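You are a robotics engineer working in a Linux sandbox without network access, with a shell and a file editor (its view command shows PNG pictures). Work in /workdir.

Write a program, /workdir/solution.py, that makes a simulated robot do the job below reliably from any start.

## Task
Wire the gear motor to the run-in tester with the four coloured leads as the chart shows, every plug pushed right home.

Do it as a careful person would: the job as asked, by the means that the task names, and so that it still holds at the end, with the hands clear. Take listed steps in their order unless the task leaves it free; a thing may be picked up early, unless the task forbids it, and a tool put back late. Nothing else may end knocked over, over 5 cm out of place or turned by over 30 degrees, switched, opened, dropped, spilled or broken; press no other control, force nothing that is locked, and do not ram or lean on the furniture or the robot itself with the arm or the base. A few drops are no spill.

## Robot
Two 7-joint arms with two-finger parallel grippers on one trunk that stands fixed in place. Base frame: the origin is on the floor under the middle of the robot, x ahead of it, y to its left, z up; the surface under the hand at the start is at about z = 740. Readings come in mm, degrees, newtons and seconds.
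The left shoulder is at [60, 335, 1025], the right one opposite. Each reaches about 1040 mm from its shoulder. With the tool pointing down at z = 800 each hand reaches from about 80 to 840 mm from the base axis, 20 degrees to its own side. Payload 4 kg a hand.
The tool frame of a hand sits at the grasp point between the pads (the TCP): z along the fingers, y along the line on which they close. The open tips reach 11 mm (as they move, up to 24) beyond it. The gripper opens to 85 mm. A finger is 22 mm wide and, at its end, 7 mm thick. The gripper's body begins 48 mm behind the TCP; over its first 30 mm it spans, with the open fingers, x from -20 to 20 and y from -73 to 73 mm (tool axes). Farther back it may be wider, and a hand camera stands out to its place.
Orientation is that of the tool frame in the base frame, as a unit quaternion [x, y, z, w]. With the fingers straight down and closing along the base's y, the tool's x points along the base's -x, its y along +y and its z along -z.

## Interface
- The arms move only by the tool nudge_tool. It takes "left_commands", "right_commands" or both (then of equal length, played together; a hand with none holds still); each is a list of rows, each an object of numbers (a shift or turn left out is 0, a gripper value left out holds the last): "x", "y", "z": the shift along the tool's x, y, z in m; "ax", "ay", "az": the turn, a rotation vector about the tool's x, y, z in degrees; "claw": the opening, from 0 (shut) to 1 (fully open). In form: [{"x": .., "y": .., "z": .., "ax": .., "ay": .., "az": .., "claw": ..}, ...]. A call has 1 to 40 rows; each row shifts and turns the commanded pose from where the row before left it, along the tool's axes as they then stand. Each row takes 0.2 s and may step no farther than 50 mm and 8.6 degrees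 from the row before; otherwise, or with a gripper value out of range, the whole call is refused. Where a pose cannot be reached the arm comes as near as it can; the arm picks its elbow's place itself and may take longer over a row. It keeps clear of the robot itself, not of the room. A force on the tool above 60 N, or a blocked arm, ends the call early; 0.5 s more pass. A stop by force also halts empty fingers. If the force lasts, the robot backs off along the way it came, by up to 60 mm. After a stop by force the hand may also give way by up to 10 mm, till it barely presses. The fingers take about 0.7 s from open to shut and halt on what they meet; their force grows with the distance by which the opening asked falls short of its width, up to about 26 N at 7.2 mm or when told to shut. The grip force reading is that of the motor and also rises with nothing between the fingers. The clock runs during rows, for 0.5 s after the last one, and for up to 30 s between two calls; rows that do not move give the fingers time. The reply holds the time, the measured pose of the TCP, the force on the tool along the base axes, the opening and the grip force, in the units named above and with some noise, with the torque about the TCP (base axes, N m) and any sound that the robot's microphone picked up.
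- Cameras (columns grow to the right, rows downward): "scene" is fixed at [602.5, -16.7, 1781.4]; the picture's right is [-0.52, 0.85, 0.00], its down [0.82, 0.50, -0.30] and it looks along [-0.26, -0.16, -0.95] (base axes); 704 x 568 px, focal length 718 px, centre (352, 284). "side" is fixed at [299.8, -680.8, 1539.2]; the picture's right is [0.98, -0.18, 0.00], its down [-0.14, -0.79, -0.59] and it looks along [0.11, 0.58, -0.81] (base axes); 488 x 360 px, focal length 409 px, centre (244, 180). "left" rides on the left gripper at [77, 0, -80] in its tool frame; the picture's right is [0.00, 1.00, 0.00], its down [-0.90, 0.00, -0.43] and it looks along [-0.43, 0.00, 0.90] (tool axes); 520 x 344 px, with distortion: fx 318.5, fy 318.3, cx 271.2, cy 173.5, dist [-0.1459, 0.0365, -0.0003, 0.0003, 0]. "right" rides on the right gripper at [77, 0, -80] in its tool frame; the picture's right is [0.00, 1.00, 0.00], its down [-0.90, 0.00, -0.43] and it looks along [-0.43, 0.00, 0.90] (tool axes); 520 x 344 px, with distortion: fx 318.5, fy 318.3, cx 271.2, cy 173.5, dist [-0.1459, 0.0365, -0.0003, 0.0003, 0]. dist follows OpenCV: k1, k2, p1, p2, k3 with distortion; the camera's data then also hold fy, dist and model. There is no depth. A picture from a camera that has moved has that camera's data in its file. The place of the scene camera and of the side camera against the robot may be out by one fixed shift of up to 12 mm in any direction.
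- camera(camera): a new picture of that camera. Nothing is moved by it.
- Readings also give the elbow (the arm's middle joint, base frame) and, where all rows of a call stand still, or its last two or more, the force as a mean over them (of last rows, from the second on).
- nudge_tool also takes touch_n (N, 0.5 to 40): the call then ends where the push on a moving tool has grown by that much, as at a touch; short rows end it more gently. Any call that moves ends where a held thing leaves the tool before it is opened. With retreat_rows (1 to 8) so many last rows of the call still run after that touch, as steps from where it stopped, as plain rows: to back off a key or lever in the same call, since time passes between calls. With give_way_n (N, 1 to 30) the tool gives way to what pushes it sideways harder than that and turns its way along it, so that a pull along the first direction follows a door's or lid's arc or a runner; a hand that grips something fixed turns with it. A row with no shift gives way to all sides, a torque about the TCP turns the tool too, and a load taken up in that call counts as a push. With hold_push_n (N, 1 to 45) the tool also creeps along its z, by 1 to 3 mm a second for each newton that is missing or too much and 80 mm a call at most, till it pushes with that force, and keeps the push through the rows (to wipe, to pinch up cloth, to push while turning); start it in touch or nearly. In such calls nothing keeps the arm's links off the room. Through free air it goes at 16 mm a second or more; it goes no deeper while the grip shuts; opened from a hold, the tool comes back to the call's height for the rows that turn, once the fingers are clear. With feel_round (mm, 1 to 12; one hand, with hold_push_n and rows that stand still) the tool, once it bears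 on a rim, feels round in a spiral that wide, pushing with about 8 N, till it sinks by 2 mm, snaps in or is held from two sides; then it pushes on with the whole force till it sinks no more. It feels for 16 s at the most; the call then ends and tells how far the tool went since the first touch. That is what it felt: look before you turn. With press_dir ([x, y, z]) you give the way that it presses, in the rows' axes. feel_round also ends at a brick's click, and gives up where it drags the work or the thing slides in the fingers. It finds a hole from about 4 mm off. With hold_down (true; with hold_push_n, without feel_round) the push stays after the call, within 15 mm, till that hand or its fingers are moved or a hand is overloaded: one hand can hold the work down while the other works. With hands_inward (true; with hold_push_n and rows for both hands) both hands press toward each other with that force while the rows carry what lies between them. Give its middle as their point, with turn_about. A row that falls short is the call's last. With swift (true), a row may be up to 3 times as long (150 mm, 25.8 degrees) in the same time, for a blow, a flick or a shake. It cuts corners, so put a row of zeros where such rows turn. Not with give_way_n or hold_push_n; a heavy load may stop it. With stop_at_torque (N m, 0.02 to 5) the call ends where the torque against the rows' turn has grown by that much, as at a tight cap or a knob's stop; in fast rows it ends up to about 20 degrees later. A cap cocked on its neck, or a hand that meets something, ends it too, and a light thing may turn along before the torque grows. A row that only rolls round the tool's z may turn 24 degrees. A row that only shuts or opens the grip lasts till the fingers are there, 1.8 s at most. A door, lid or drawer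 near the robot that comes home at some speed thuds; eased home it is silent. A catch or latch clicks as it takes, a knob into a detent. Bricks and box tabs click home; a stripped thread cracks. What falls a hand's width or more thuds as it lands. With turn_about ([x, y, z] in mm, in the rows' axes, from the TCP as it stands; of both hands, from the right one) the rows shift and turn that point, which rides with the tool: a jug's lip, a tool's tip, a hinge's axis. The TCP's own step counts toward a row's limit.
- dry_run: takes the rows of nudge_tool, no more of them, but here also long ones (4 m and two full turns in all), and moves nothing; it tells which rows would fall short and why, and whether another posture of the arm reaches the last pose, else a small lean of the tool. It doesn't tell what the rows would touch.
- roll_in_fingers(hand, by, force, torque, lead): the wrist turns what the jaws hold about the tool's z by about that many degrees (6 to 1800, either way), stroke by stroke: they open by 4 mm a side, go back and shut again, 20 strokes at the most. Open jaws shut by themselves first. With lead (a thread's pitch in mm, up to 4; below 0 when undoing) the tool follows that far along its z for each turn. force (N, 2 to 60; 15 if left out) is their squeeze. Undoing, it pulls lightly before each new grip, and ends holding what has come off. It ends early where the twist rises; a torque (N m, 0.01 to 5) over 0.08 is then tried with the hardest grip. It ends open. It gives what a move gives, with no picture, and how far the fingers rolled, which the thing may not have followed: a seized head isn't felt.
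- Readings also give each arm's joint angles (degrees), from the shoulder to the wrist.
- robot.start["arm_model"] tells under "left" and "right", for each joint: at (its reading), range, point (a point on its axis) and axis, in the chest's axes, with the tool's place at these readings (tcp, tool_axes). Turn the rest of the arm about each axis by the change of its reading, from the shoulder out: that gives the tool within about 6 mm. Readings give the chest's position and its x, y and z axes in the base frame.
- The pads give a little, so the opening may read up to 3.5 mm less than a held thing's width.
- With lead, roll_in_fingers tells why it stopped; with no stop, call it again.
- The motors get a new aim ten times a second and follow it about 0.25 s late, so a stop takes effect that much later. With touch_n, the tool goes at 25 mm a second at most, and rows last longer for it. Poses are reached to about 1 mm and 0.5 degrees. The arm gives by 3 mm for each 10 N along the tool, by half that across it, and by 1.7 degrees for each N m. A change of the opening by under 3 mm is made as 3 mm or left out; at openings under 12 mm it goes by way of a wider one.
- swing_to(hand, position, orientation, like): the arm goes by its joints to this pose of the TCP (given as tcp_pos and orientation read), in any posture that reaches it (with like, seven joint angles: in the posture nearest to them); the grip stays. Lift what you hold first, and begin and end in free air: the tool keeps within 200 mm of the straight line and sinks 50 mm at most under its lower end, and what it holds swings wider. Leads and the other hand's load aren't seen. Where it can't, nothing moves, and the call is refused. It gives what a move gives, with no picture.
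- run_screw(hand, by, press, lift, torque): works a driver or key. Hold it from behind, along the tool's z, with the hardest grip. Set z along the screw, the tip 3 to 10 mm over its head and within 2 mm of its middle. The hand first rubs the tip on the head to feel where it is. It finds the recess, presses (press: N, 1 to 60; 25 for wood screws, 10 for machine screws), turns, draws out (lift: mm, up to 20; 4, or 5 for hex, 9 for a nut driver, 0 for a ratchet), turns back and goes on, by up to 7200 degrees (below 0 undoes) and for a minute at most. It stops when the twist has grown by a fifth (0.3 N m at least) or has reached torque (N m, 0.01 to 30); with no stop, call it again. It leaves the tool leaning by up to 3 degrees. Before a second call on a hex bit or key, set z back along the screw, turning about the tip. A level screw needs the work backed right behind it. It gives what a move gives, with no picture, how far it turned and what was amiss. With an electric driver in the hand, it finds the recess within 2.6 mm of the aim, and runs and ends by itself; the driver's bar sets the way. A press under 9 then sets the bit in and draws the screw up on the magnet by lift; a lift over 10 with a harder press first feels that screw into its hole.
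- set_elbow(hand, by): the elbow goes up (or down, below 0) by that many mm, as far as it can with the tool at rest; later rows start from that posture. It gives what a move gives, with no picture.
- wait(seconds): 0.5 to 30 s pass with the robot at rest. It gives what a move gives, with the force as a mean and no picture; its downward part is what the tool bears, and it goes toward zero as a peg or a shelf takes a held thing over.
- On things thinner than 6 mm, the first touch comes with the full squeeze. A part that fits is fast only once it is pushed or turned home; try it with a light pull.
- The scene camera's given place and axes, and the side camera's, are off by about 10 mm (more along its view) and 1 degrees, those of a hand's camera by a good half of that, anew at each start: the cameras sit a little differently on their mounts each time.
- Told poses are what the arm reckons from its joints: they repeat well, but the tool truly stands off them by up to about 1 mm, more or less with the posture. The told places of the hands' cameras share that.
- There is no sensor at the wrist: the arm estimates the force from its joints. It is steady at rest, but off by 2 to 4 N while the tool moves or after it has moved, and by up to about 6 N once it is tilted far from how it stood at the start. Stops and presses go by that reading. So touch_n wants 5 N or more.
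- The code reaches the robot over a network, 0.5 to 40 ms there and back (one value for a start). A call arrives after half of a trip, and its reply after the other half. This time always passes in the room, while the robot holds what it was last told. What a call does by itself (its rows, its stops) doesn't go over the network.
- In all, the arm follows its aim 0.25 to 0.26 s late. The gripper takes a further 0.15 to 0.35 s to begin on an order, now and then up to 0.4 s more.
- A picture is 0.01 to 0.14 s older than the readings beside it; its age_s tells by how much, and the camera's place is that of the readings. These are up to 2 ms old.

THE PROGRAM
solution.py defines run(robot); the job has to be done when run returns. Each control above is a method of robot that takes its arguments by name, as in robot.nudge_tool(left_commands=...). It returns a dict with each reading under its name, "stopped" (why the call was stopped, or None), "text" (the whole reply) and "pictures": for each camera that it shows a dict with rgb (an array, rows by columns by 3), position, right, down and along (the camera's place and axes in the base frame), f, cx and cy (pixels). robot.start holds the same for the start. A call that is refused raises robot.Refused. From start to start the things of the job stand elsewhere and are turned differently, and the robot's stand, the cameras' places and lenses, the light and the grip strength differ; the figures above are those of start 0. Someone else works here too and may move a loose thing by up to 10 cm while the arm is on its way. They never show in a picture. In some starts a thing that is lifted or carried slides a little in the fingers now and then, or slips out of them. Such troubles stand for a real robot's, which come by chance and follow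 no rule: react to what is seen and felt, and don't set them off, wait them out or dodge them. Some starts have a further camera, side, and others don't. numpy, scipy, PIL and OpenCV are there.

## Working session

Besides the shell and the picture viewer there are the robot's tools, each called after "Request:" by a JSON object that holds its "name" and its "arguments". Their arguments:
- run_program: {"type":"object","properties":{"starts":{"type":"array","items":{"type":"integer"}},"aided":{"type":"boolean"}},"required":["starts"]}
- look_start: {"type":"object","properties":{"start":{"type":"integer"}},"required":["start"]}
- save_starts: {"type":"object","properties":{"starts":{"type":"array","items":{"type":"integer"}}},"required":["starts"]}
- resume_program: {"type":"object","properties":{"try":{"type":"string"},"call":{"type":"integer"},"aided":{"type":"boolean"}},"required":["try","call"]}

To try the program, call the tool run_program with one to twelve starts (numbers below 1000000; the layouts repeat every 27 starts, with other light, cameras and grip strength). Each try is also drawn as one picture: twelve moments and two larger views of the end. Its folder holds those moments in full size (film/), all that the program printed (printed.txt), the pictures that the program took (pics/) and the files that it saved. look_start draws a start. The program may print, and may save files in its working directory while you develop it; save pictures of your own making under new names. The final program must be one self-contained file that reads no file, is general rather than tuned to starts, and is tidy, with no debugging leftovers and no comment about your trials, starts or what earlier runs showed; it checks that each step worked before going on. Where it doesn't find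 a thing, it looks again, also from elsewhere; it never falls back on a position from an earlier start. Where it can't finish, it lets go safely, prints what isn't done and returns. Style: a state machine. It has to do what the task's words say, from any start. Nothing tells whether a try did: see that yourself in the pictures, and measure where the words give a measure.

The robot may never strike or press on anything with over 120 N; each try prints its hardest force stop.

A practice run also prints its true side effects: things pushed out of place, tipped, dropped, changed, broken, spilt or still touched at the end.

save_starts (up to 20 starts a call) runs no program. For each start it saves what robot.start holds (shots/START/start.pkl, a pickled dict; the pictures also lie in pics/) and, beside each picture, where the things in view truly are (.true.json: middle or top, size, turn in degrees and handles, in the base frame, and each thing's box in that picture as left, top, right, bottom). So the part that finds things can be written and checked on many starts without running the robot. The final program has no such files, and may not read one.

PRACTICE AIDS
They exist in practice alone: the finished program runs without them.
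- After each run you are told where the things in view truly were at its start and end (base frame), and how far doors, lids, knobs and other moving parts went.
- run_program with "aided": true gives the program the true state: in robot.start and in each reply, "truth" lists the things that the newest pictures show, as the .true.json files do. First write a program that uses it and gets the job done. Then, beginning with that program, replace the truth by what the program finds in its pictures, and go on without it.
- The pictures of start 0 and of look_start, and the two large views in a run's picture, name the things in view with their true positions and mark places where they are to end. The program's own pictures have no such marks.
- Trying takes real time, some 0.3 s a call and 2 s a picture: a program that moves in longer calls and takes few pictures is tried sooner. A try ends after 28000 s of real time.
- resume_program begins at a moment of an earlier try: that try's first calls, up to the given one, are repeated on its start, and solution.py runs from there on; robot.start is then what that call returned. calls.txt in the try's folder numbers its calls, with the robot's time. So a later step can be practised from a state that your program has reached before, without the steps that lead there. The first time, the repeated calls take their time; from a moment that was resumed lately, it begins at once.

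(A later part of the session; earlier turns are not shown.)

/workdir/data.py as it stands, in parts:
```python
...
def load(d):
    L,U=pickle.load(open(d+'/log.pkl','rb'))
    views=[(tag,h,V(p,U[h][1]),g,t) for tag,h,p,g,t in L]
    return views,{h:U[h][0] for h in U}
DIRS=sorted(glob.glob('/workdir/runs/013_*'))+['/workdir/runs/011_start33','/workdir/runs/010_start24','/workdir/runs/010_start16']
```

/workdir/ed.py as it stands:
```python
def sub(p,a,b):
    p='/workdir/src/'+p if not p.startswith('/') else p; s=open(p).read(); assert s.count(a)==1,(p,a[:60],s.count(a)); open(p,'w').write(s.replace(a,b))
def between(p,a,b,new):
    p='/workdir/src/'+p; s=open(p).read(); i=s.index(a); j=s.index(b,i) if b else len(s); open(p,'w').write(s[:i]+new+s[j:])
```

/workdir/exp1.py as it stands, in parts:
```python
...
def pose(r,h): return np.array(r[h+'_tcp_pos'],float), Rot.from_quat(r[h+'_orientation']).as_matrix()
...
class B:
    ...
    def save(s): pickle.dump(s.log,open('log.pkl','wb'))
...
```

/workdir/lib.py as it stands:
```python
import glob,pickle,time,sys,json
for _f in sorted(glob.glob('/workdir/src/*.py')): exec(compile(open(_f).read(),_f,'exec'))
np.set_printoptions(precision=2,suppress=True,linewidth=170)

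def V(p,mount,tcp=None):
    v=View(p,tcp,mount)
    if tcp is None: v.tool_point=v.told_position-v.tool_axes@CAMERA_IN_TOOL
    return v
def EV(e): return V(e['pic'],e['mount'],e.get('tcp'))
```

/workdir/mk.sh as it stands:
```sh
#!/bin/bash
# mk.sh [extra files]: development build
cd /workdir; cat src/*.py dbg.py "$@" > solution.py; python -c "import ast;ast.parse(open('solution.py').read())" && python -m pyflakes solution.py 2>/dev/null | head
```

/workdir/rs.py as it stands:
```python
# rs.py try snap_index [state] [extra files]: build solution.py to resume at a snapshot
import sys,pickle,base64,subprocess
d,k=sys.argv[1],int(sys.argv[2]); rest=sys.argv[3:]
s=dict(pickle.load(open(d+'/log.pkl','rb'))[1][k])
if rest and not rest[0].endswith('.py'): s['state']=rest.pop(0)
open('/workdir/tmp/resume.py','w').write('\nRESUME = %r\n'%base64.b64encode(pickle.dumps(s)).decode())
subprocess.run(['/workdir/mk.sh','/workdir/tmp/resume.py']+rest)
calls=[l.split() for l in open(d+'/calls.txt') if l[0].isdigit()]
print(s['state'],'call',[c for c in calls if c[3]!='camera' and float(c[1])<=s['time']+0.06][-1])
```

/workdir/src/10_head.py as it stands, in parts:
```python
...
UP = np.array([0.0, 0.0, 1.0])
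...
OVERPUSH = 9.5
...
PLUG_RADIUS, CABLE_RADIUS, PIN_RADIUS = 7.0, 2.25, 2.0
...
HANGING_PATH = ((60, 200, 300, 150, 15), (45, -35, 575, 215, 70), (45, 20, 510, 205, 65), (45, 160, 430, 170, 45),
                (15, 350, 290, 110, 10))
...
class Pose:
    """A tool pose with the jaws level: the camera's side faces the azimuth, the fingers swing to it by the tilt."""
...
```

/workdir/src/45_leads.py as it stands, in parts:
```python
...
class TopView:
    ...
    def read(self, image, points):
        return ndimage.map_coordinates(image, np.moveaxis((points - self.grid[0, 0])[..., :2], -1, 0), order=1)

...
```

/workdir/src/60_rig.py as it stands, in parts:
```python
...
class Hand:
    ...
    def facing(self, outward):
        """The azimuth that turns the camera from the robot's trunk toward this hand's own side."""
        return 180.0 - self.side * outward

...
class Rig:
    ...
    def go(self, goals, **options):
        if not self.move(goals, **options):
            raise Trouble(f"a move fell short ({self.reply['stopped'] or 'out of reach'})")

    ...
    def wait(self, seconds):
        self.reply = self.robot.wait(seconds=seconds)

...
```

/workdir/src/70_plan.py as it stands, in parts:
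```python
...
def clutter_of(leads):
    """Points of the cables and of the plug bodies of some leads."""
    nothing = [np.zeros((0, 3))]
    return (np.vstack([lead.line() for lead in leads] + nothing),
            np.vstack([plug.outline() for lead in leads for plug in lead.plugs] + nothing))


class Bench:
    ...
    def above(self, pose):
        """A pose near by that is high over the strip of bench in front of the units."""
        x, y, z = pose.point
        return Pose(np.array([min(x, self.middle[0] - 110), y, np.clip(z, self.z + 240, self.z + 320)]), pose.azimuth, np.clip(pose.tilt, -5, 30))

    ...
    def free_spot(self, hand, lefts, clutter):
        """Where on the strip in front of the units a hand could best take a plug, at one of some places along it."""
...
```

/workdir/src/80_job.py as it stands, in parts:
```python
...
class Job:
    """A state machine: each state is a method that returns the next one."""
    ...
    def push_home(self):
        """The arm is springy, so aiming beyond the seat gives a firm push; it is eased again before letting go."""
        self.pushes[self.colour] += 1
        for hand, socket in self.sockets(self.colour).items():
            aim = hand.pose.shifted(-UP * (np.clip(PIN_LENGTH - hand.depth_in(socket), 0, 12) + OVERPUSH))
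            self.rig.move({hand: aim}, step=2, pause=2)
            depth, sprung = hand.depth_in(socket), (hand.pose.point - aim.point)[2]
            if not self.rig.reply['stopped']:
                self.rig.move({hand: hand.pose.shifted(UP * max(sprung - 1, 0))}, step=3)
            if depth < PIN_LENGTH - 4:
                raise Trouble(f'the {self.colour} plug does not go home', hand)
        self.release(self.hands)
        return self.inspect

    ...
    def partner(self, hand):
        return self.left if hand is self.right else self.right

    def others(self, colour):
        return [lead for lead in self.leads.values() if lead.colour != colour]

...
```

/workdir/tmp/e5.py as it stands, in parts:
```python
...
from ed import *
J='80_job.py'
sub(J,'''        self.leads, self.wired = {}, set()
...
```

```bash
cd /workdir && cat runs/023_start7/trace.txt | cut -c1-330| sed 's/q \[[^]]*\]//' | head -75; python3 - <<'E'
exec(open('/workdir/lib.py').read())
from PIL import Image
L,S=pickle.load(open('runs/023_start7/log.pkl','rb')); E=[e for e in L if e['state'].startswith('inspect')]
for e in E: print([(t['name'][:5],t['centre'][2]) for t in e['truth'] if t['name']=='black test plug'])
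Image.fromarray(np.vstack([np.hstack([e['pic']['rgb'][::-1,::-1][60:230] for e in E[i:i+2]]) for i in range(0,len(E),2)])).save('tmp/a.png')
E
```

```text
STATE 0 find_holes 243.9 black
  pic 0 l
  measure_grip (array([11.1,  0.6, 50.1]), np.float64(54.7))
  socket [-0. -0.  0.]
  mv l 245.3 [459.1  94.1 863.8] 180 -35 err 0.5 0.2  F [-1.1  0.4  0.1] g 14.0   
  mv l 248.7 [459.1  94.1 848.8] 181 -35 err 7.8 0.4  F [-3.4  1.8  2.4] g 14.0 stopped in row 14 (left hand): touch's lin !!! 
  depth_in 2.1
  feel_round (259.0, Pose(point=array([463.1,  93.7, 846.4]), azimuth=np.float64(180.7691477022741), tilt=np.float64(-38.902208219665305)), 'stopped in row 3 (left hand): it sank and bears again, or is held from two sides; the commanded pose is now the measured one', ['the left tool went since the first touch: [4.2, -0.5, -10.1]
  depth_in 11.0
  pic 1 r
  measure_grip (array([11. , -0.5, 47.2]), np.float64(54.9))
  socket [ 0.2 -0.2  0. ]
  mv r 260.6 [ 472.7 -245.3  920.4] 180 -35 err 0.3 0.2  F [ 1.   1.6 -0.6] g 14.0   
  mv r 264.4 [ 472.7 -245.2  905.4] 180 -35 err 1.9 0.3  F [2.7 2.1 1.1] g 14.0   
  depth_in 8.9
  depth_in 8.9
STATE 1 push_home 264.4 black
  mv l 266.1 [463.1  93.7 842.4] 181 -39 err 4.0 0.2  F [-4.4  1.3  7.4] g 14.0   
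  depth_in 11.0
  mv r 267.8 [ 474.3 -245.1  902.4] 180 -35 err 2.7 0.5  F [2.2 2.6 5.8] g 14.0   
  depth_in 10.1
  set_jaws (24.0, [23.5, 23.5], '')
  mv l 270.7 [428.   93.6 871.4] 181 -39 err 3.6 0.2  F [-0.4  0.2 -0.2] g 23.5   
  mv r 270.7 [ 439.  -244.5  930.1] 180 -36 err 3.6 0.6  F [ 0.5  1.4 -0.7] g 23.5   
STATE 2 inspect 270.7 black
  pic 2 l
  pic 3 r
  bare_panel 0.0
  bare_pin 0.185
STATE 3 take_again 270.7 black
  mv l 273.5 [374.   94.9 970.2] 180 -10 err 1.4 0.2  F [-1.6  1.4 -0.7] g 23.5   
  mv r 273.5 [ 385.7 -245.6  970.2] 180 -10 err 0.5 0.3  F [-1.3  2.5  0.9] g 23.5   
  mv l 275.6 [426.2  94.8 868.4] 180 -35 err 0.6 0.5  F [-2.7  1.4 -0.2] g 23.5   
  mv l 278.2 [461.2  94.9 843.4] 180 -35 err 0.5 0.3  F [-1.5  1.  -0.3] g 23.5   
  set_jaws (0, [14.0], '')
  mv r 281.8 [ 437.9 -245.5  927.2] 180 -35 err 0.6 0.2  F [-0.6  2.9 -1.3] g 23.5   
  mv r 284.3 [ 472.9 -245.6  902.2] 180 -35 err 1.2 0.2  F [0.3 1.6 0.1] g 23.5   
  set_jaws (0, [14.0], '')
STATE 4 push_home 285.6 black
  depth_in 13.2
  mv l 288.0 [461.   95.2 830.8] 180 -35 err 5.7 0.6  F [-3.7  1.6 10. ] g 14.0   snap
  depth_in 19.6
  mv l 288.9 [460.6  94.6 841.2] 180 -36 err 4.6 0.4  F [-0.9  0.7  1.9] g 14.0   
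  depth_in 11.9
  mv r 291.2 [ 472.9 -245.2  889.7] 180 -35 err 7.5 0.9  F [-4.   2.5 13.9] g 14.0   snap
  depth_in 17.7
  mv r 292.4 [ 472.5 -245.   903.7] 180 -36 err 6.3 0.5  F [0.9 4.1 0.7] g 14.0   
  set_jaws (24.0, [23.5, 24.0], '')
  mv l 294.8 [425.8  94.7 861.6] 180 -35 err 0.8 0.4  F [-1.6  0.1 -0.6] g 23.5   
  mv r 294.8 [ 437.8 -245.2  922.4] 180 -36 err 0.7 0.4  F [ 0.3  0.8 -1.4] g 23.5   
STATE 5 inspect 294.8 black
  pic 4 l
  pic 5 r
  bare_panel 0.0
  bare_pin 0.004
  bare_panel 0.0
  bare_pin 0.0
STATE 6 survey 294.8 black
  mv l 297.5 [374.9  94.8 980.2] 180 -5 err 1.0 0.3  F [-1.3  0.7 -1.1] g 23.5   
  mv r 297.5 [ 374.9 -245.3  980.2] 180 -5 err 0.6 0.3  F [-0.2  1.3  0.5] g 23.5   
  mv l 300.9 [ 380.  480. 1060.] 180 0 err 0.8 0.3  F [-0.7  0.3  0.4] g 85.2   
  mv r 300.9 [ 380. -480. 1060.] 180 0 err 2.1 0.6  F [ 1.9  1.  -0.9] g 85.2   
  swing ('left', 303.3, [-84.0, 28.0, -87.0, 96.0, -152.0, -84.0, -6.0])
  swing ('right', 305.2, [-84.0, 28.0, -87.0, 95.0, -152.0, -84.0, -6.0])
STATE 7 inspect_all 305.2 black
  mv l 309.3 [374.1  75.9 970.2] 180 -10 err 1.2 0.4  F [-1.9  1.   0.3] g 24.5   
  mv r 309.3 [ 385.7 -226.6  970.2] 180 -10 err 1.2 0.4  F [ 0.6  1.7 -0.7] g 24.0   
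  mv l 311.4 [426.3  75.5 875.4] 180 -35 err 0.7 0.2  F [-1.7  0.4 -0.6] g 24.5   
  mv r 311.4 [ 437.9 -226.3  934.2] 180 -35 err 0.8 0.5  F [-0.4  0.9 -1.3] g 24.0   
  pic 6 l
  pic 7 r
  bare_panel 0.0
  bare_pin 0.012
  bare_panel 0.0
  bare_pin 0.001
[('black', 829.0), ('black', 886.0)]
[('black', 829.0), ('black', 886.0)]
[('black', 822.0), ('black', 880.0)]
[('black', 822.0), ('black', 880.0)]
[('black', 822.0), ('black', 880.0)]
[('black', 822.0), ('black', 880.0)]
```

View /workdir/tmp/a.png

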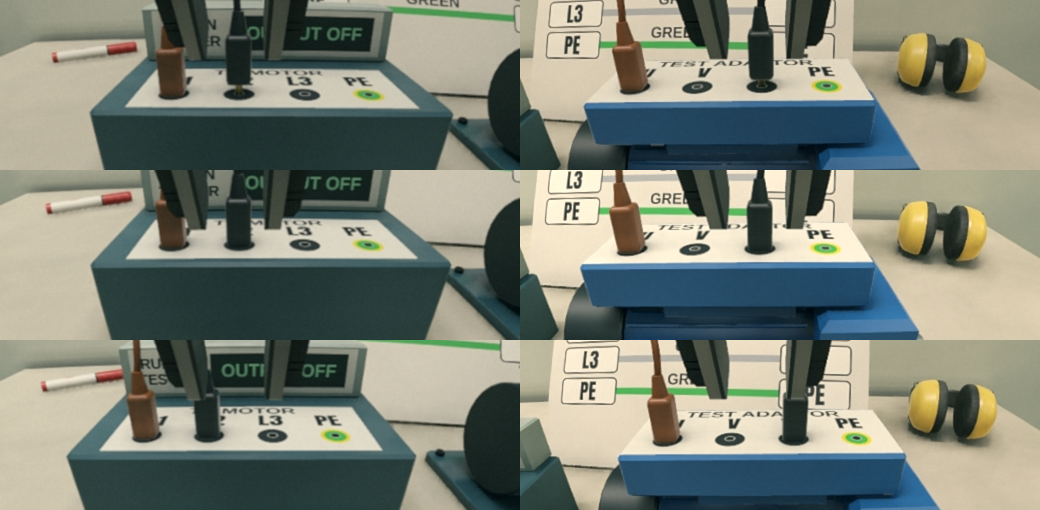

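```bash
cd /workdir && python3 - <<'E'
from ed import *
sub('80_job.py','''        self.pushes[self.colour] += 1
        for hand''','''        beyond = OVERPUSH + 3 * self.pushes[self.colour]
        self.pushes[self.colour] += 1
        for hand''')
sub('80_job.py',"0, 12) + OVERPUSH))","0, 12) + beyond))")
E
./mk.sh
```

```text
(no output)
```

Request:
{"name": "run_program", "arguments": {"starts": [55,56,58,59,60,68,69,74], "aided": true}}

```text
start 55: the program ran to its end; ended at 464 s after 376 calls; force stops 0; side effects: none; picture: runs/024_start55/film.png
truly, at the start (base frame, mm): brown test lead middle [364.0, 37.0, 743.0]; brown test plug middle [381.0, 309.0, 747.0], turned 1.0 degrees; brown test plug middle [347.0, -234.0, 747.0], turned 96.0 degrees; black test lead middle [378.0, -180.0, 743.0]; black test plug middle [386.0, 91.0, 747.0], turned 88.0 degrees; black test plug middle [367.0, -453.0, 747.0], turned 98.0 degrees; grey test lead middle [400.0, -91.0, 744.0]; grey test plug middle [429.0, 180.0, 747.0], turned 29.0 degrees; grey test plug middle [357.0, -359.0, 749.0], turned 174.0 degrees; green test lead middle [375.0, -191.0, 745.0]; green test plug middle [335.0, 74.0, 747.0], turned 36.0 degrees; green test plug middle [437.0, -454.0, 747.0], turned 123.0 degrees; wiring chart middle [726.0, -98.0, 873.0], turned -78.0 degrees
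truly, at the end (base frame, mm): brown test lead middle [559.0, -15.0, 915.0]; brown test plug middle [479.0, 132.0, 822.0], turned 0.0 degrees; brown test plug middle [491.0, -168.0, 880.0], turned 180.0 degrees; black test lead middle [547.0, -69.0, 930.0]; black test plug middle [479.0, 94.0, 822.0], turned 0.0 degrees; black test plug middle [491.0, -244.0, 880.0], turned -180.0 degrees; grey test lead middle [567.0, -70.0, 918.0]; grey test plug middle [479.0, 56.0, 822.0], turned 0.0 degrees; grey test plug middle [491.0, -206.0, 880.0], turned -179.0 degrees; green test lead middle [563.0, -131.0, 906.0]; green test plug middle [479.0, 18.0, 822.0], turned 1.0 degrees; green test plug middle [491.0, -282.0, 880.0], turned 170.0 degrees
Trouble: the grey plug is not where it lay
All four leads are wired as the chart shows.
draw_out:grey [279s] | wired 4 t 463.7

start 56: the program ran to its end; ended at 669 s after 560 calls; force stops 0; side effects: none; picture: runs/024_start56/film.png
truly, at the start (base frame, mm): brown test lead middle [404.0, -39.0, 743.0]; brown test plug middle [443.0, 231.0, 747.0], turned 53.0 degrees; brown test plug middle [366.0, -310.0, 747.0], turned -98.0 degrees; black test lead middle [331.0, -50.0, 743.0]; black test plug middle [372.0, 219.0, 747.0], turned 73.0 degrees; black test plug middle [289.0, -320.0, 747.0], turned 86.0 degrees; grey test lead middle [431.0, 37.0, 743.0]; grey test plug middle [468.0, 308.0, 747.0], turned 77.0 degrees; grey test plug middle [390.0, -234.0, 747.0], turned 76.0 degrees; green test lead middle [366.0, -176.0, 743.0]; green test plug middle [344.0, 95.0, 747.0], turned 52.0 degrees; green test plug middle [390.0, -448.0, 747.0], turned 77.0 degrees
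truly, at the end (base frame, mm): brown test lead middle [561.0, -11.0, 913.0]; brown test plug middle [492.0, -168.0, 880.0], turned 0.0 degrees; brown test plug middle [479.0, 132.0, 822.0], turned -180.0 degrees; black test lead middle [463.0, -79.0, 845.0]; black test plug middle [479.0, 94.0, 822.0], turned -2.0 degrees; black test plug middle [491.0, -244.0, 880.0], turned -178.0 degrees; grey test lead middle [570.0, -72.0, 895.0]; grey test plug middle [479.0, 56.0, 822.0], turned 0.0 degrees; grey test plug middle [491.0, -206.0, 880.0], turned -178.0 degrees; green test lead middle [401.0, -169.0, 758.0]; green test plug middle [428.0, 40.0, 750.0], turned 99.0 degrees; green test plug middle [363.0, -293.0, 749.0], turned -95.0 degrees
Trouble: the green plug does not lie free
Trouble: the green plug does not lie free
Trouble: the green plug does not lie free
Trouble: the brown plug is not where it lay
Trouble: the brown plug is not where it lay
Trouble: a move fell short (out of reach)
Trouble: the green plug does not lie free
Trouble: the green plug does not lie free
Not done: these leads were not seen to be home at both ends: green.
draw_out:green [284s] [304s] draw_out:green [348s] draw_out:brown [425s] [449s] draw_out:brown shift_plug:green [541s] draw_out:green [599s] draw_out:green [640s] | wired 3 t 669.5

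start 58: the program ran to its end; ended at 859 s after 711 calls; force stops 0; side effects: none; picture: runs/024_start58/film.png
truly, at the start (base frame, mm): brown test lead middle [375.0, 15.0, 744.0]; brown test plug middle [371.0, 283.0, 747.0], turned 83.0 degrees; brown test plug middle [297.0, -237.0, 747.0], turned 46.0 degrees; black test lead middle [369.0, -193.0, 743.0]; black test plug middle [401.0, 75.0, 747.0], turned 85.0 degrees; black test plug middle [311.0, -460.0, 747.0], turned 83.0 degrees; grey test lead middle [350.0, 44.0, 743.0]; grey test plug middle [285.0, 309.0, 747.0], turned 112.0 degrees; grey test plug middle [400.0, -223.0, 747.0], turned -43.0 degrees; green test lead middle [423.0, -123.0, 743.0]; green test plug middle [432.0, 150.0, 747.0], turned 75.0 degrees; green test plug middle [411.0, -396.0, 747.0], turned 93.0 degrees; wiring chart middle [738.0, -82.0, 873.0], turned -100.0 degrees
truly, at the end (base frame, mm): brown test lead middle [552.0, -11.0, 937.0]; brown test plug middle [479.0, 132.0, 822.0], turned 0.0 degrees; brown test plug middle [491.0, -168.0, 880.0], turned 180.0 degrees; black test lead middle [484.0, -82.0, 851.0]; black test plug middle [479.0, 94.0, 822.0], turned -1.0 degrees; black test plug middle [491.0, -244.0, 880.0], turned -179.0 degrees; grey test lead middle [382.0, 49.0, 772.0]; grey test plug middle [358.0, 148.0, 748.0], turned -42.0 degrees; grey test plug middle [481.0, -83.0, 763.0], turned -176.0 degrees; green test lead middle [477.0, -139.0, 846.0]; green test plug middle [479.0, 18.0, 822.0], turned -1.0 degrees; green test plug middle [491.0, -282.0, 880.0], turned 171.0 degrees
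Trouble: the left hand has no proper hold of the green plug
Trouble: the grey plug is not where it lay
Trouble: the grey plug is not where it lay
Trouble: the grey plug is not where it lay
Trouble: the grey plug is not where it lay
Trouble: the grey plug is not where it lay
Trouble: the grey plug is not where it lay
Trouble: the grey plug is not where it lay
Not done: these leads were not seen to be home at both ends: grey.
draw_out:green [275s] draw_out:grey [390s] [414s] draw_out:grey [459s] shift_plug:grey draw_out:grey [577s] [600s] draw_out:grey [643s] shift_plug:grey shift_plug:grey shift_plug:grey draw_out:grey [826s] | wired 3 t 858.8

start 59: the program ran to its end; ended at 760 s after 633 calls; force stops 0; side effects: none; picture: runs/024_start59/film.png
truly, at the start (base frame, mm): brown test lead middle [259.0, -34.0, 743.0]; brown test plug middle [273.0, 239.0, 747.0], turned 72.0 degrees; brown test plug middle [245.0, -307.0, 747.0], turned 92.0 degrees; black test lead middle [327.0, -24.0, 744.0]; black test plug middle [347.0, 247.0, 747.0], turned 92.0 degrees; black test plug middle [336.0, -291.0, 747.0], turned -26.0 degrees; grey test lead middle [346.0, -125.0, 744.0]; grey test plug middle [302.0, 136.0, 747.0], turned -66.0 degrees; grey test plug middle [329.0, -391.0, 747.0], turned 150.0 degrees; green test lead middle [328.0, -150.0, 743.0]; green test plug middle [288.0, 113.0, 747.0], turned 52.0 degrees; green test plug middle [368.0, -412.0, 747.0], turned 64.0 degrees; wiring chart middle [688.0, -201.0, 873.0], turned -101.0 degrees
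truly, at the end (base frame, mm): brown test lead middle [509.0, -66.0, 900.0]; brown test plug middle [429.0, 82.0, 822.0], turned 0.0 degrees; brown test plug middle [441.0, -218.0, 880.0], turned 165.0 degrees; black test lead middle [295.0, 32.0, 754.0]; black test plug middle [313.0, 93.0, 749.0], turned -41.0 degrees; black test plug middle [433.0, -126.0, 751.0], turned -144.0 degrees; grey test lead middle [430.0, -140.0, 834.0]; grey test plug middle [429.0, 6.0, 822.0], turned -11.0 degrees; grey test plug middle [441.0, -256.0, 880.0], turned 156.0 degrees; green test lead middle [509.0, -187.0, 919.0]; green test plug middle [429.0, -32.0, 822.0], turned -5.0 degrees; green test plug middle [441.0, -332.0, 880.0], turned 55.0 degrees
Trouble: the black plug does not lie free
Trouble: the black plug does not lie free
Trouble: the black plug does not lie free
Trouble: the fingers missed the black plug
Trouble: the fingers missed the black plug
Trouble: the fingers missed the black plug
Trouble: the black plug does not lie free
Trouble: the black plug does not lie free
Not done: these leads were not seen to be home at both ends: black.
draw_out:grey draw_out:black [302s] [329s] draw_out:black [375s] draw_out:green shift_plug:black [551s] shift_plug:black [615s] shift_plug:black [648s] draw_out:black [706s] [726s] | wired 3 t 759.6

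start 60: the program ran to its end; ended at 410 s after 337 calls; force stops 0; side effects: none; picture: runs/024_start60/film.png
truly, at the start (base frame, mm): brown test lead middle [320.0, -94.0, 743.0]; brown test plug middle [315.0, 179.0, 747.0], turned 77.0 degrees; brown test plug middle [325.0, -367.0, 747.0], turned 96.0 degrees; black test lead middle [228.0, -48.0, 743.0]; black test plug middle [218.0, 225.0, 747.0], turned 78.0 degrees; black test plug middle [239.0, -321.0, 747.0], turned 97.0 degrees; grey test lead middle [373.0, -84.0, 743.0]; grey test plug middle [389.0, 189.0, 747.0], turned 80.0 degrees; grey test plug middle [357.0, -356.0, 747.0], turned 78.0 degrees; green test lead middle [271.0, -92.0, 743.0]; green test plug middle [254.0, 181.0, 747.0], turned 79.0 degrees; green test plug middle [288.0, -364.0, 747.0], turned 98.0 degrees; wiring chart middle [677.0, -160.0, 873.0], turned -76.0 degrees
truly, at the end (base frame, mm): brown test lead middle [508.0, -14.0, 911.0]; brown test plug middle [429.0, 132.0, 822.0], turned 5.0 degrees; brown test plug middle [441.0, -168.0, 880.0], turned -180.0 degrees; black test lead middle [503.0, -67.0, 916.0]; black test plug middle [429.0, 94.0, 822.0], turned 0.0 degrees; black test plug middle [441.0, -244.0, 880.0], turned 159.0 degrees; grey test lead middle [440.0, -89.0, 850.0]; grey test plug middle [429.0, 56.0, 822.0], turned 1.0 degrees; grey test plug middle [441.0, -206.0, 880.0], turned 171.0 degrees; green test lead middle [436.0, -125.0, 857.0]; green test plug middle [429.0, 18.0, 822.0], turned 0.0 degrees; green test plug middle [441.0, -282.0, 880.0], turned 151.0 degrees; ear defenders middle [755.0, -525.0, 781.0], turned -110.0 degrees
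All four leads are wired as the chart shows.
draw_out:grey | wired 4 t 409.8

start 68: the program ran to its end; ended at 403 s after 336 calls; force stops 0; side effects: none; picture: runs/024_start68/film.png
truly, at the start (base frame, mm): brown test lead middle [333.0, 15.0, 743.0]; brown test plug middle [358.0, 286.0, 747.0], turned 70.0 degrees; brown test plug middle [307.0, -257.0, 747.0], turned 89.0 degrees; black test lead middle [233.0, -76.0, 743.0]; black test plug middle [231.0, 197.0, 747.0], turned 76.0 degrees; black test plug middle [236.0, -349.0, 747.0], turned 96.0 degrees; grey test lead middle [350.0, -102.0, 743.0]; grey test plug middle [380.0, 169.0, 747.0], turned 77.0 degrees; grey test plug middle [320.0, -374.0, 747.0], turned 75.0 degrees; green test lead middle [287.0, -114.0, 743.0]; green test plug middle [286.0, 159.0, 747.0], turned 76.0 degrees; green test plug middle [287.0, -387.0, 747.0], turned 95.0 degrees; wiring chart middle [745.0, -62.0, 873.0], turned -89.0 degrees; ear defenders middle [755.0, -525.0, 781.0], turned -110.0 degrees
truly, at the end (base frame, mm): brown test lead middle [509.0, -15.0, 900.0]; brown test plug middle [429.0, 132.0, 822.0], turned 5.0 degrees; brown test plug middle [441.0, -168.0, 880.0], turned -179.0 degrees; black test lead middle [505.0, -68.0, 905.0]; black test plug middle [429.0, 94.0, 822.0], turned 0.0 degrees; black test plug middle [441.0, -244.0, 880.0], turned 159.0 degrees; grey test lead middle [442.0, -88.0, 851.0]; grey test plug middle [429.0, 56.0, 822.0], turned 0.0 degrees; grey test plug middle [441.0, -206.0, 880.0], turned 170.0 degrees; green test lead middle [436.0, -126.0, 858.0]; green test plug middle [429.0, 18.0, 822.0], turned 0.0 degrees; green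 test plug middle [441.0, -282.0, 880.0], turned 151.0 degrees; ear defenders middle [755.0, -525.0, 781.0], turned -110.0 degrees
All four leads are wired as the chart shows.
draw_out:grey | wired 4 t 402.6

start 69: the program ran to its end; ended at 447 s after 367 calls; force stops 0; side effects: none; picture: runs/024_start69/film.png
truly, at the start (base frame, mm): brown test lead middle [375.0, -89.0, 743.0]; brown test plug middle [373.0, 183.0, 747.0], turned 30.0 degrees; brown test plug middle [374.0, -360.0, 747.0], turned 117.0 degrees; black test lead middle [358.0, -172.0, 743.0]; black test plug middle [345.0, 101.0, 747.0], turned 80.0 degrees; black test plug middle [372.0, -445.0, 747.0], turned 100.0 degrees; grey test lead middle [372.0, 17.0, 745.0]; grey test plug middle [346.0, 288.0, 747.0], turned 103.0 degrees; grey test plug middle [418.0, -251.0, 747.0], turned -39.0 degrees; green test lead middle [308.0, 1.0, 743.0]; green test plug middle [294.0, 273.0, 747.0], turned 78.0 degrees; green test plug middle [322.0, -272.0, 747.0], turned 98.0 degrees; wiring chart middle [769.0, -15.0, 873.0], turned -103.0 degrees
truly, at the end (base frame, mm): brown test lead middle [557.0, -15.0, 922.0]; brown test plug middle [479.0, 132.0, 822.0], turned 0.0 degrees; brown test plug middle [491.0, -168.0, 880.0], turned 180.0 degrees; black test lead middle [551.0, -71.0, 920.0]; black test plug middle [479.0, 94.0, 822.0], turned 0.0 degrees; black test plug middle [491.0, -244.0, 880.0], turned -179.0 degrees; grey test lead middle [568.0, -74.0, 905.0]; grey test plug middle [479.0, 56.0, 822.0], turned 0.0 degrees; grey test plug middle [491.0, -206.0, 880.0], turned 180.0 degrees; green test lead middle [552.0, -119.0, 934.0]; green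 test plug middle [479.0, 18.0, 822.0], turned -1.0 degrees; green test plug middle [491.0, -282.0, 880.0], turned 170.0 degrees
Trouble: the grey plug does not go home
All four leads are wired as the chart shows.
[215s] | wired 4 t 447.4

start 74: the program ran to its end; ended at 442 s after 356 calls; force stops 0; side effects: none; picture: runs/024_start74/film.png
truly, at the start (base frame, mm): brown test lead middle [436.0, -23.0, 743.0]; brown test plug middle [473.0, 246.0, 747.0], turned 55.0 degrees; brown test plug middle [396.0, -292.0, 747.0], turned 88.0 degrees; black test lead middle [321.0, -100.0, 743.0]; black test plug middle [326.0, 173.0, 747.0], turned 75.0 degrees; black test plug middle [316.0, -373.0, 747.0], turned 94.0 degrees; grey test lead middle [462.0, -107.0, 743.0]; grey test plug middle [441.0, 161.0, 747.0], turned -80.0 degrees; grey test plug middle [445.0, -374.0, 747.0], turned 56.0 degrees; green test lead middle [444.0, -243.0, 743.0]; green test plug middle [483.0, 25.0, 747.0], turned -36.0 degrees; green test plug middle [420.0, -514.0, 747.0], turned 104.0 degrees
truly, at the end (base frame, mm): brown test lead middle [605.0, -62.0, 931.0]; brown test plug middle [529.0, 82.0, 822.0], turned 0.0 degrees; brown test plug middle [541.0, -218.0, 880.0], turned 180.0 degrees; black test lead middle [602.0, -120.0, 921.0]; black test plug middle [529.0, 44.0, 822.0], turned 0.0 degrees; black test plug middle [541.0, -294.0, 880.0], turned 179.0 degrees; grey test lead middle [613.0, -120.0, 930.0]; grey test plug middle [529.0, 6.0, 822.0], turned 0.0 degrees; grey test plug middle [541.0, -256.0, 880.0], turned 180.0 degrees; green test lead middle [597.0, -157.0, 923.0]; green test plug middle [529.0, -32.0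, 822.0], turned 90.0 degrees; green test plug middle [541.0, -332.0, 880.0], turned 180.0 degrees
All four leads are wired as the chart shows.
draw_out:green take_again:green | wired 4 t 441.8
```

```bash
cd /workdir && cat > t_far.py <<'E'
exec(open('/workdir/lib.py').read())
for d in sys.argv[1:]:
    L,S=pickle.load(open(d+'/log.pkl','rb')); mid=np.mean([h['unit'][1].mean(0) for h in S[-1]['hands']],0); print(d,mid.round())
    for i,s in enumerate(S[:-1]):
        if s['state']=='take_second' and S[i-1]['state']=='draw_out':
            E=[(k,e) for k,e in enumerate(L) if s['time']<=e['time']<=S[i+1]['time'] and e['state']=='take_second']
            if not E or not E[0][1]['truth']: continue
            k,e=E[0]; P=[(t['centre'],t['yaw'],t['tilt']) for t in e['truth'] if t['name']==s['colour']+' test plug']
            print('  snap',i,'t',s['time'],s['colour'],'first',s['first'],'pics',[k for k,e in E],'aim',s['far'][0][:2].round(),P,'->',S[i+1]['state'])
E
python3 t_far.py runs/024_* runs/019_*
```

```text
runs/024_start55 [485. -75. 839.]
  snap 23 t 264.9 grey first 1 pics [47, 48, 49] aim [325.  60.] [([390.0, 110.0, 756.0], -101.0, 80), ([343.0, -398.0, 825.0], -110.0, 27)] -> regroup
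runs/024_start56 [485. -75. 838.]
  snap 23 t 272.4 green first 1 pics [48, 49] aim [355.  60.] [([441.0, 19.0, 750.0], 7.0, 75), ([373.0, -397.0, 826.0], -110.0, 29)] -> regroup
  snap 28 t 335.6 green first 1 pics [52, 53] aim [355.  60.] [([437.0, 12.0, 753.0], 16.0, 69), ([371.0, -397.0, 825.0], -109.0, 34)] -> regroup
  snap 34 t 411.6 brown first 0 pics [60, 61, 62] aim [355. -60.] [([461.0, -86.0, 757.0], 101.0, 55), ([372.0, 396.0, 825.0], 109.0, 25)] -> regroup
  snap 39 t 477.9 brown first 0 pics [66, 67, 68] aim [355. -60.] [([407.0, -65.0, 747.0], -99.0, 90), ([373.0, 397.0, 825.0], 109.0, 30)] -> carry
  snap 52 t 587.8 green first 1 pics [83, 84] aim [355.  60.] [([425.0, 48.0, 749.0], 3.0, 79), ([371.0, -400.0, 825.0], 160.0, 23)] -> regroup
  snap 55 t 628.4 green first 1 pics [85, 86] aim [355.  60.] [([443.0, 41.0, 750.0], -9.0, 76), ([371.0, -400.0, 825.0], 160.0, 25)] -> finish
runs/024_start58 [485. -75. 839.]
  snap 23 t 256.4 green first 1 pics [47, 48, 49] aim [355.  60.] [([393.0, 89.0, 747.0], 92.0, 90), ([371.0, -395.0, 824.0], -109.0, 25)] -> regroup
  snap 34 t 376.2 grey first 0 pics [62, 63, 64] aim [355. -60.] [([373.0, 398.0, 823.0], -71.0, 26), ([491.0, -86.0, 763.0], -114.0, 38)] -> regroup
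  snap 39 t 444.5 grey first 0 pics [68, 69, 70] aim [355. -60.] [([372.0, 399.0, 824.0], -70.0, 26), ([489.0, -85.0, 761.0], -107.0, 42)] -> regroup
  snap 48 t 563.2 grey first 0 pics [81, 82, 83] aim [355. -60.] [([372.0, 397.0, 824.0], 20.0, 28), ([487.0, -85.0, 761.0], -143.0, 43)] -> regroup
  snap 53 t 629.5 grey first 0 pics [87, 88, 89] aim [355. -60.] [([373.0, 398.0, 825.0], 20.0, 29), ([485.0, -85.0, 761.0], -145.0, 43)] -> regroup
  snap 68 t 813.3 grey first 0 pics [108, 109, 110] aim [355. -60.] [([372.0, 398.0, 825.0], 20.0, 23), ([479.0, -84.0, 762.0], -147.0, 41)] -> finish
runs/024_start59 [ 435. -125.  839.]
  snap 15 t 196.6 grey first 1 pics [35, 36, 37] aim [245.   0.] [([265.0, 46.0, 748.0], -88.0, 87), ([264.0, -457.0, 825.0], -110.0, 25)] -> carry
  snap 24 t 286.0 black first 0 pics [48, 49, 50, 51] aim [245. -60.] [([264.0, 396.0, 825.0], -71.0, 25), ([395.0, -104.0, 777.0], -3.0, 76)] -> regroup
  snap 29 t 358.5 black first 0 pics [56, 57, 58, 59] aim [245. -60.] [([265.0, 397.0, 825.0], -70.0, 25), ([394.0, -103.0, 770.0], -18.0, 76)] -> regroup
  snap 35 t 441.7 green first 0 pics [66, 67] aim [305. -60.] [([324.0, 399.0, 826.0], -69.0, 26), ([296.0, -44.0, 747.0], -172.0, 90)] -> carry
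  snap 62 t 695.9 black first 0 pics [100, 101] aim [305. -60.] [([325.0, 400.0, 826.0], 20.0, 25), ([399.0, -104.0, 765.0], -162.0, 74)] -> regroup
runs/024_start60 [435. -75. 839.]
  snap 31 t 328.4 grey first 1 pics [59, 60, 61] aim [305.  60.] [([362.0, 80.0, 747.0], 36.0, 90), ([322.0, -397.0, 823.0], -109.0, 25)] -> carry
runs/024_start68 [435. -74. 838.]
  snap 31 t 327.0 grey first 1 pics [59, 60, 61] aim [305.  60.] [([360.0, 83.0, 747.0], 31.0, 90), ([322.0, -398.0, 825.0], -110.0, 26)] -> carry
runs/024_start69 [485. -75. 839.]
runs/024_start74 [ 535. -124.  839.]
  snap 15 t 191.2 green first 1 pics [34, 35, 36] aim [395.  30.] [([434.0, -3.0, 752.0], 1.0, 73), ([413.0, -427.0, 825.0], -110.0, 25)] -> carry
runs/019_start16 [ 436. -174.  839.]
runs/019_start3 [485. -25. 839.]
runs/019_start7 [485. -75. 839.]
  snap 19 t 224.6 black first 1 pics [36, 37] aim [365.  30.] [([341.0, 57.0, 750.0], -8.0, 88), ([378.0, -427.0, 826.0], -110.0, 26)] -> carry
runs/019_start8 [485. -75. 839.]
  snap 7 t 119.1 black first 1 pics [22] aim [325.   0.] [([306.0, -38.0, 747.0], -30.0, 90), ([342.0, -457.0, 826.0], -110.0, 26)] -> regroup
  snap 12 t 175.8 black first 1 pics [24] aim [325.   0.] [([299.0, -33.0, 747.0], -14.0, 90), ([341.0, -457.0, 826.0], -110.0, 26)] -> regroup
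  snap 15 t 214.7 black first 1 pics [25, 26] aim [325.   0.] [([309.0, -11.0, 747.0], 0.0, 90), ([340.0, -457.0, 826.0], -110.0, 26)] -> carry
  snap 24 t 296.9 brown first 0 pics [37, 38] aim [355. -30.] [([372.0, 426.0, 827.0], -70.0, 25), ([375.0, -58.0, 747.0], 44.0, 90)] -> carry
  snap 33 t 381.7 green first 1 pics [49, 50] aim [355.  60.] [([413.0, 62.0, 750.0], 0.0, 81), ([372.0, -396.0, 827.0], -110.0, 25)] -> carry
  snap 42 t 469.7 grey first 1 pics [61, 62] aim [355.  60.] [([351.0, 56.0, 747.0], -33.0, 90), ([372.0, -396.0, 827.0], -110.0, 25)] -> carry
```

```bash
cd /workdir && cat > pics.py <<'E'
# pics.py cols scale dir:idx ... -> tmp/a.png
import sys,pickle,cv2,numpy as np,glob
cols,sc=int(sys.argv[1]),float(sys.argv[2]); ims=[]; C={}
for a in sys.argv[3:]:
    d,ks=a.split(':'); d=glob.glob('/workdir/runs/'+d.replace('_','_start'))[0]
    L=C.setdefault(d,pickle.load(open(d+'/log.pkl','rb'))[0])
    for k in ks.split(','):
        im=cv2.resize(L[int(k)]['pic']['rgb'][::-1,::-1,::-1].copy(),(int(520*sc),int(344*sc)),interpolation=cv2.INTER_AREA)
        cv2.putText(im,a.split(':')[0]+':'+k,(4,im.shape[0]-5),0,0.45,(0,0,255),1); ims.append(im)
while len(ims)%cols: ims.append(ims[0]*0)
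cv2.imwrite('/workdir/tmp/a.png',np.vstack([np.hstack(ims[i:i+cols]) for i in range(0,len(ims),cols)]))
E
python3 pics.py 3 0.7 024_56:48,60 024_58:63 024_59:48,49 024_55:47; cat > t_hang.py <<'E'
exec(open('/workdir/lib.py').read())
L,S=pickle.load(open('runs/024_start58/log.pkl','rb'))
for k in (58,61,62):
    print(k,L[k]['state'],[(t['name'][:11],t.get('corners') or t['centre']) for t in L[k]['truth'] if t['name'].startswith('grey')])
E
python3 t_hang.py
```

```text
58 survey [('grey test l', [[345.0, 200.0, 747.0], [473.0, -73.0, 760.0], [527.0, -43.0, 815.0], [345.0, 200.0, 747.0]]), ('grey test p', [329.0, 220.0, 747.0]), ('grey test p', [388.0, -32.0, 747.0])]
61 take_first [('grey test l', [[336.0, 199.0, 797.0], [482.0, -75.0, 761.0], [533.0, -40.0, 814.0], [336.0, 199.0, 797.0]]), ('grey test p', [330.0, 224.0, 798.0]), ('grey test p', [388.0, -32.0, 747.0])]
62 take_second [('grey test l', [[377.0, 387.0, 847.0], [480.0, -73.0, 783.0], [480.0, -73.0, 783.0], [377.0, 387.0, 847.0]]), ('grey test p', [373.0, 398.0, 823.0]), ('grey test p', [491.0, -86.0, 763.0])]
```

View /workdir/tmp/a.png

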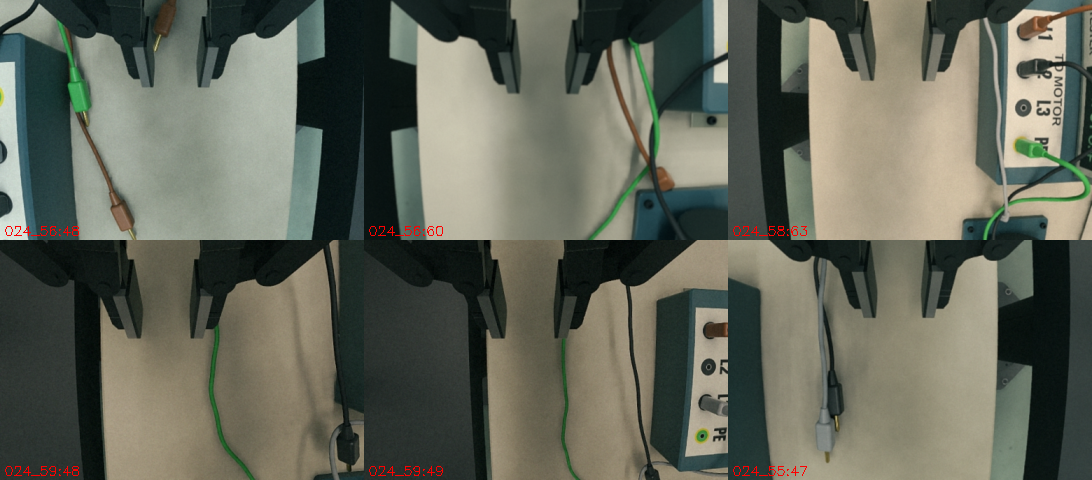

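```bash
cd /workdir && cat > exp4.py <<'E'
def show(self, tag):
    r = self.rig.robot.camera(camera='scene')
    print(tag, self.first.pose.point.round(), [(t.get('corners') or (t['centre'], t['tilt'])) for t in r['truth'] if t['name'].startswith(self.colour)].__str__().replace('.0', ''))
def draw_out(self):
    hand, second = self.first, self.partner(self.first)
    self.far = self.bench.free_spot(second, hand.side * np.array([-60, -30, 0]), clutter_of(self.others(self.colour)))
    foot = self.far.middle - UP * PLUG_RADIUS - [0, hand.side * 30, 0]; print(foot)
    self.rig.go({hand: self.bench.above(hand.pose)}, step=25); show(self, 'above')
    for k, (ahead, aside, up, outward, tilt) in enumerate(HANGING_PATH):
        self.rig.go({hand: Pose(foot + [ahead, hand.side * aside, up], hand.facing(outward), tilt)}, step=25, pause=2); show(self, k)
        if k == 1:
            for _ in range(4): self.rig.wait(0.5); show(self, 'w')
Job.draw_out = draw_out
E
python3 rs.py runs/024_start56 22 exp4.py
```

```text
draw_out call ['213', '255.9', 's', 'dry_run']
```

```bash
cd /workdir && sed -i "s/c\[3\]!='camera'/c[3] not in ('camera','dry_run')/" rs.py && python3 rs.py runs/024_start56 22 exp4.py
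```

```text
draw_out call ['211', '255.9', 's', 'nudge_tool']
```

Request:
{"name": "resume_program", "arguments": {"try": "024_start56", "call": 211, "aided": true}}

```text
start 56: the program ran to its end; ended at 276 s after 24 calls; force stops 0; side effects: rt green lead m is still touched; picture: runs/025_start56/film.png
truly, at the start (base frame, mm): brown test lead middle [404.0, -39.0, 743.0]; brown test plug middle [443.0, 231.0, 747.0], turned 53.0 degrees; brown test plug middle [366.0, -310.0, 747.0], turned -98.0 degrees; black test lead middle [331.0, -50.0, 743.0]; black test plug middle [372.0, 219.0, 747.0], turned 73.0 degrees; black test plug middle [289.0, -320.0, 747.0], turned 86.0 degrees; grey test lead middle [431.0, 37.0, 743.0]; grey test plug middle [468.0, 308.0, 747.0], turned 77.0 degrees; grey test plug middle [390.0, -234.0, 747.0], turned 76.0 degrees; green test lead middle [366.0, -176.0, 743.0]; green test plug middle [344.0, 95.0, 747.0], turned 52.0 degrees; green test plug middle [390.0, -448.0, 747.0], turned 77.0 degrees
truly, at the end (base frame, mm): brown test lead middle [412.0, -87.0, 760.0]; brown test plug middle [412.0, 124.0, 747.0], turned -167.0 degrees; brown test plug middle [367.0, -58.0, 747.0], turned 145.0 degrees; black test lead middle [470.0, -88.0, 846.0]; black test plug middle [479.0, 94.0, 822.0], turned -1.0 degrees; black test plug middle [491.0, -244.0, 880.0], turned -179.0 degrees; grey test lead middle [571.0, -73.0, 894.0]; grey test plug middle [479.0, 56.0, 822.0], turned 0.0 degrees; grey test plug middle [491.0, -206.0, 880.0], turned -178.0 degrees; green test lead middle [392.0, -170.0, 866.0]; green test plug middle [444.0, 0.0, 751.0], turned 5.0 degrees; green test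 plug middle [369.0, -259.0, 1005.0], turned -70.0 degrees; wiring chart middle [706.0, -84.0, 873.0], turned -89.0 degrees
[354.9  90.  739.7]
above [ 375. -422.  980.] [[[372, -407, 968], [372, -407, 968], [399, 5, 755], [399, 5, 755]], ([387, 28, 750], 77), ([375, -430, 956], 65)]
0 [ 416. -110. 1038.] [[[348, -100, 967], [447, -161, 829], [455, -103, 794], [393, -1, 749]], ([378, 20, 747], 88), ([417, -110, 1014], 54)]
1 [ 399.  126. 1314.] [[[382, 110, 1278], [440, -65, 979], [440, -65, 979], [396, 124, 1291]], ([442, -37, 835], 7), ([416, 138, 1300], 108)]
w [ 399.  126. 1314.] [[[382, 110, 1279], [439, -64, 979], [439, -64, 979], [396, 124, 1292]], ([441, -36, 835], 8), ([416, 138, 1300], 108)]
w [ 399.  126. 1314.] [[[382, 110, 1279], [439, -64, 979], [439, -64, 979], [396, 124, 1292]], ([443, -36, 835], 8), ([416, 138, 1300], 108)]
w [ 399.  126. 1314.] [[[382, 110, 1279], [439, -64, 979], [439, -64, 979], [396, 124, 1292]], ([443, -36, 835], 8), ([416, 138, 1300], 108)]
w [ 399.  126. 1314.] [[[382, 110, 1279], [439, -64, 979], [439, -64, 979], [396, 124, 1292]], ([443, -36, 835], 8), ([416, 138, 1300], 108)]
2 [ 400.   70. 1250.] [[[374, 57, 1214], [400, -83, 932], [424, -46, 810], [395, 68, 1228]], ([430, -35, 767], 17), ([418, 78, 1235], 103)]
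3 [ 400.  -70. 1169.] [[[341, -130, 956], [365, -152, 892], [420, -31, 767], [420, -31, 767]], ([436, -14, 754], 62), ([413, -72, 1148], 83)]
4 [ 370. -260. 1030.] [[[334, -194, 989], [362, -241, 1022], [445, -26, 756], [445, -26, 756]], ([444, 0, 751], 78), ([369, -259, 1005], 48)]
draw_out:green | wired 2 t 276.4
```

```bash
cd /workdir && ls runs/025_start56/pics runs/025_start56/film | head -40; python3 - <<'E'
import cv2,glob,numpy as np
F=sorted(glob.glob('/workdir/runs/025_start56/pics/*scene.png'))
F=[F[i] for i in (-9,-8,-7,-1)]
cv2.imwrite('/workdir/tmp/a.png',np.vstack([np.hstack([cv2.resize(cv2.imread(f)[100:480,100:600],None,fx=1.1,fy=1.1) for f in F[i:i+2]]) for i in (0,2)]))
E
```

```text
runs/025_start56/film:
00_0s.png
01_35s.png
02_57s.png
03_74s.png
04_97s.png
05_124s.png
06_157s.png
07_198s.png
08_251s.png
09_265s.png
10_269s.png
11_276s.png

runs/025_start56/pics:
246_scene.json
246_scene.png
249_scene.json
249_scene.png
252_scene.json
252_scene.png
254_scene.json
254_scene.png
256_scene.json
256_scene.png
258_scene.json
258_scene.png
260_scene.json
260_scene.png
262_scene.json
262_scene.png
264_scene.json
264_scene.png
267_scene.json
267_scene.png
```

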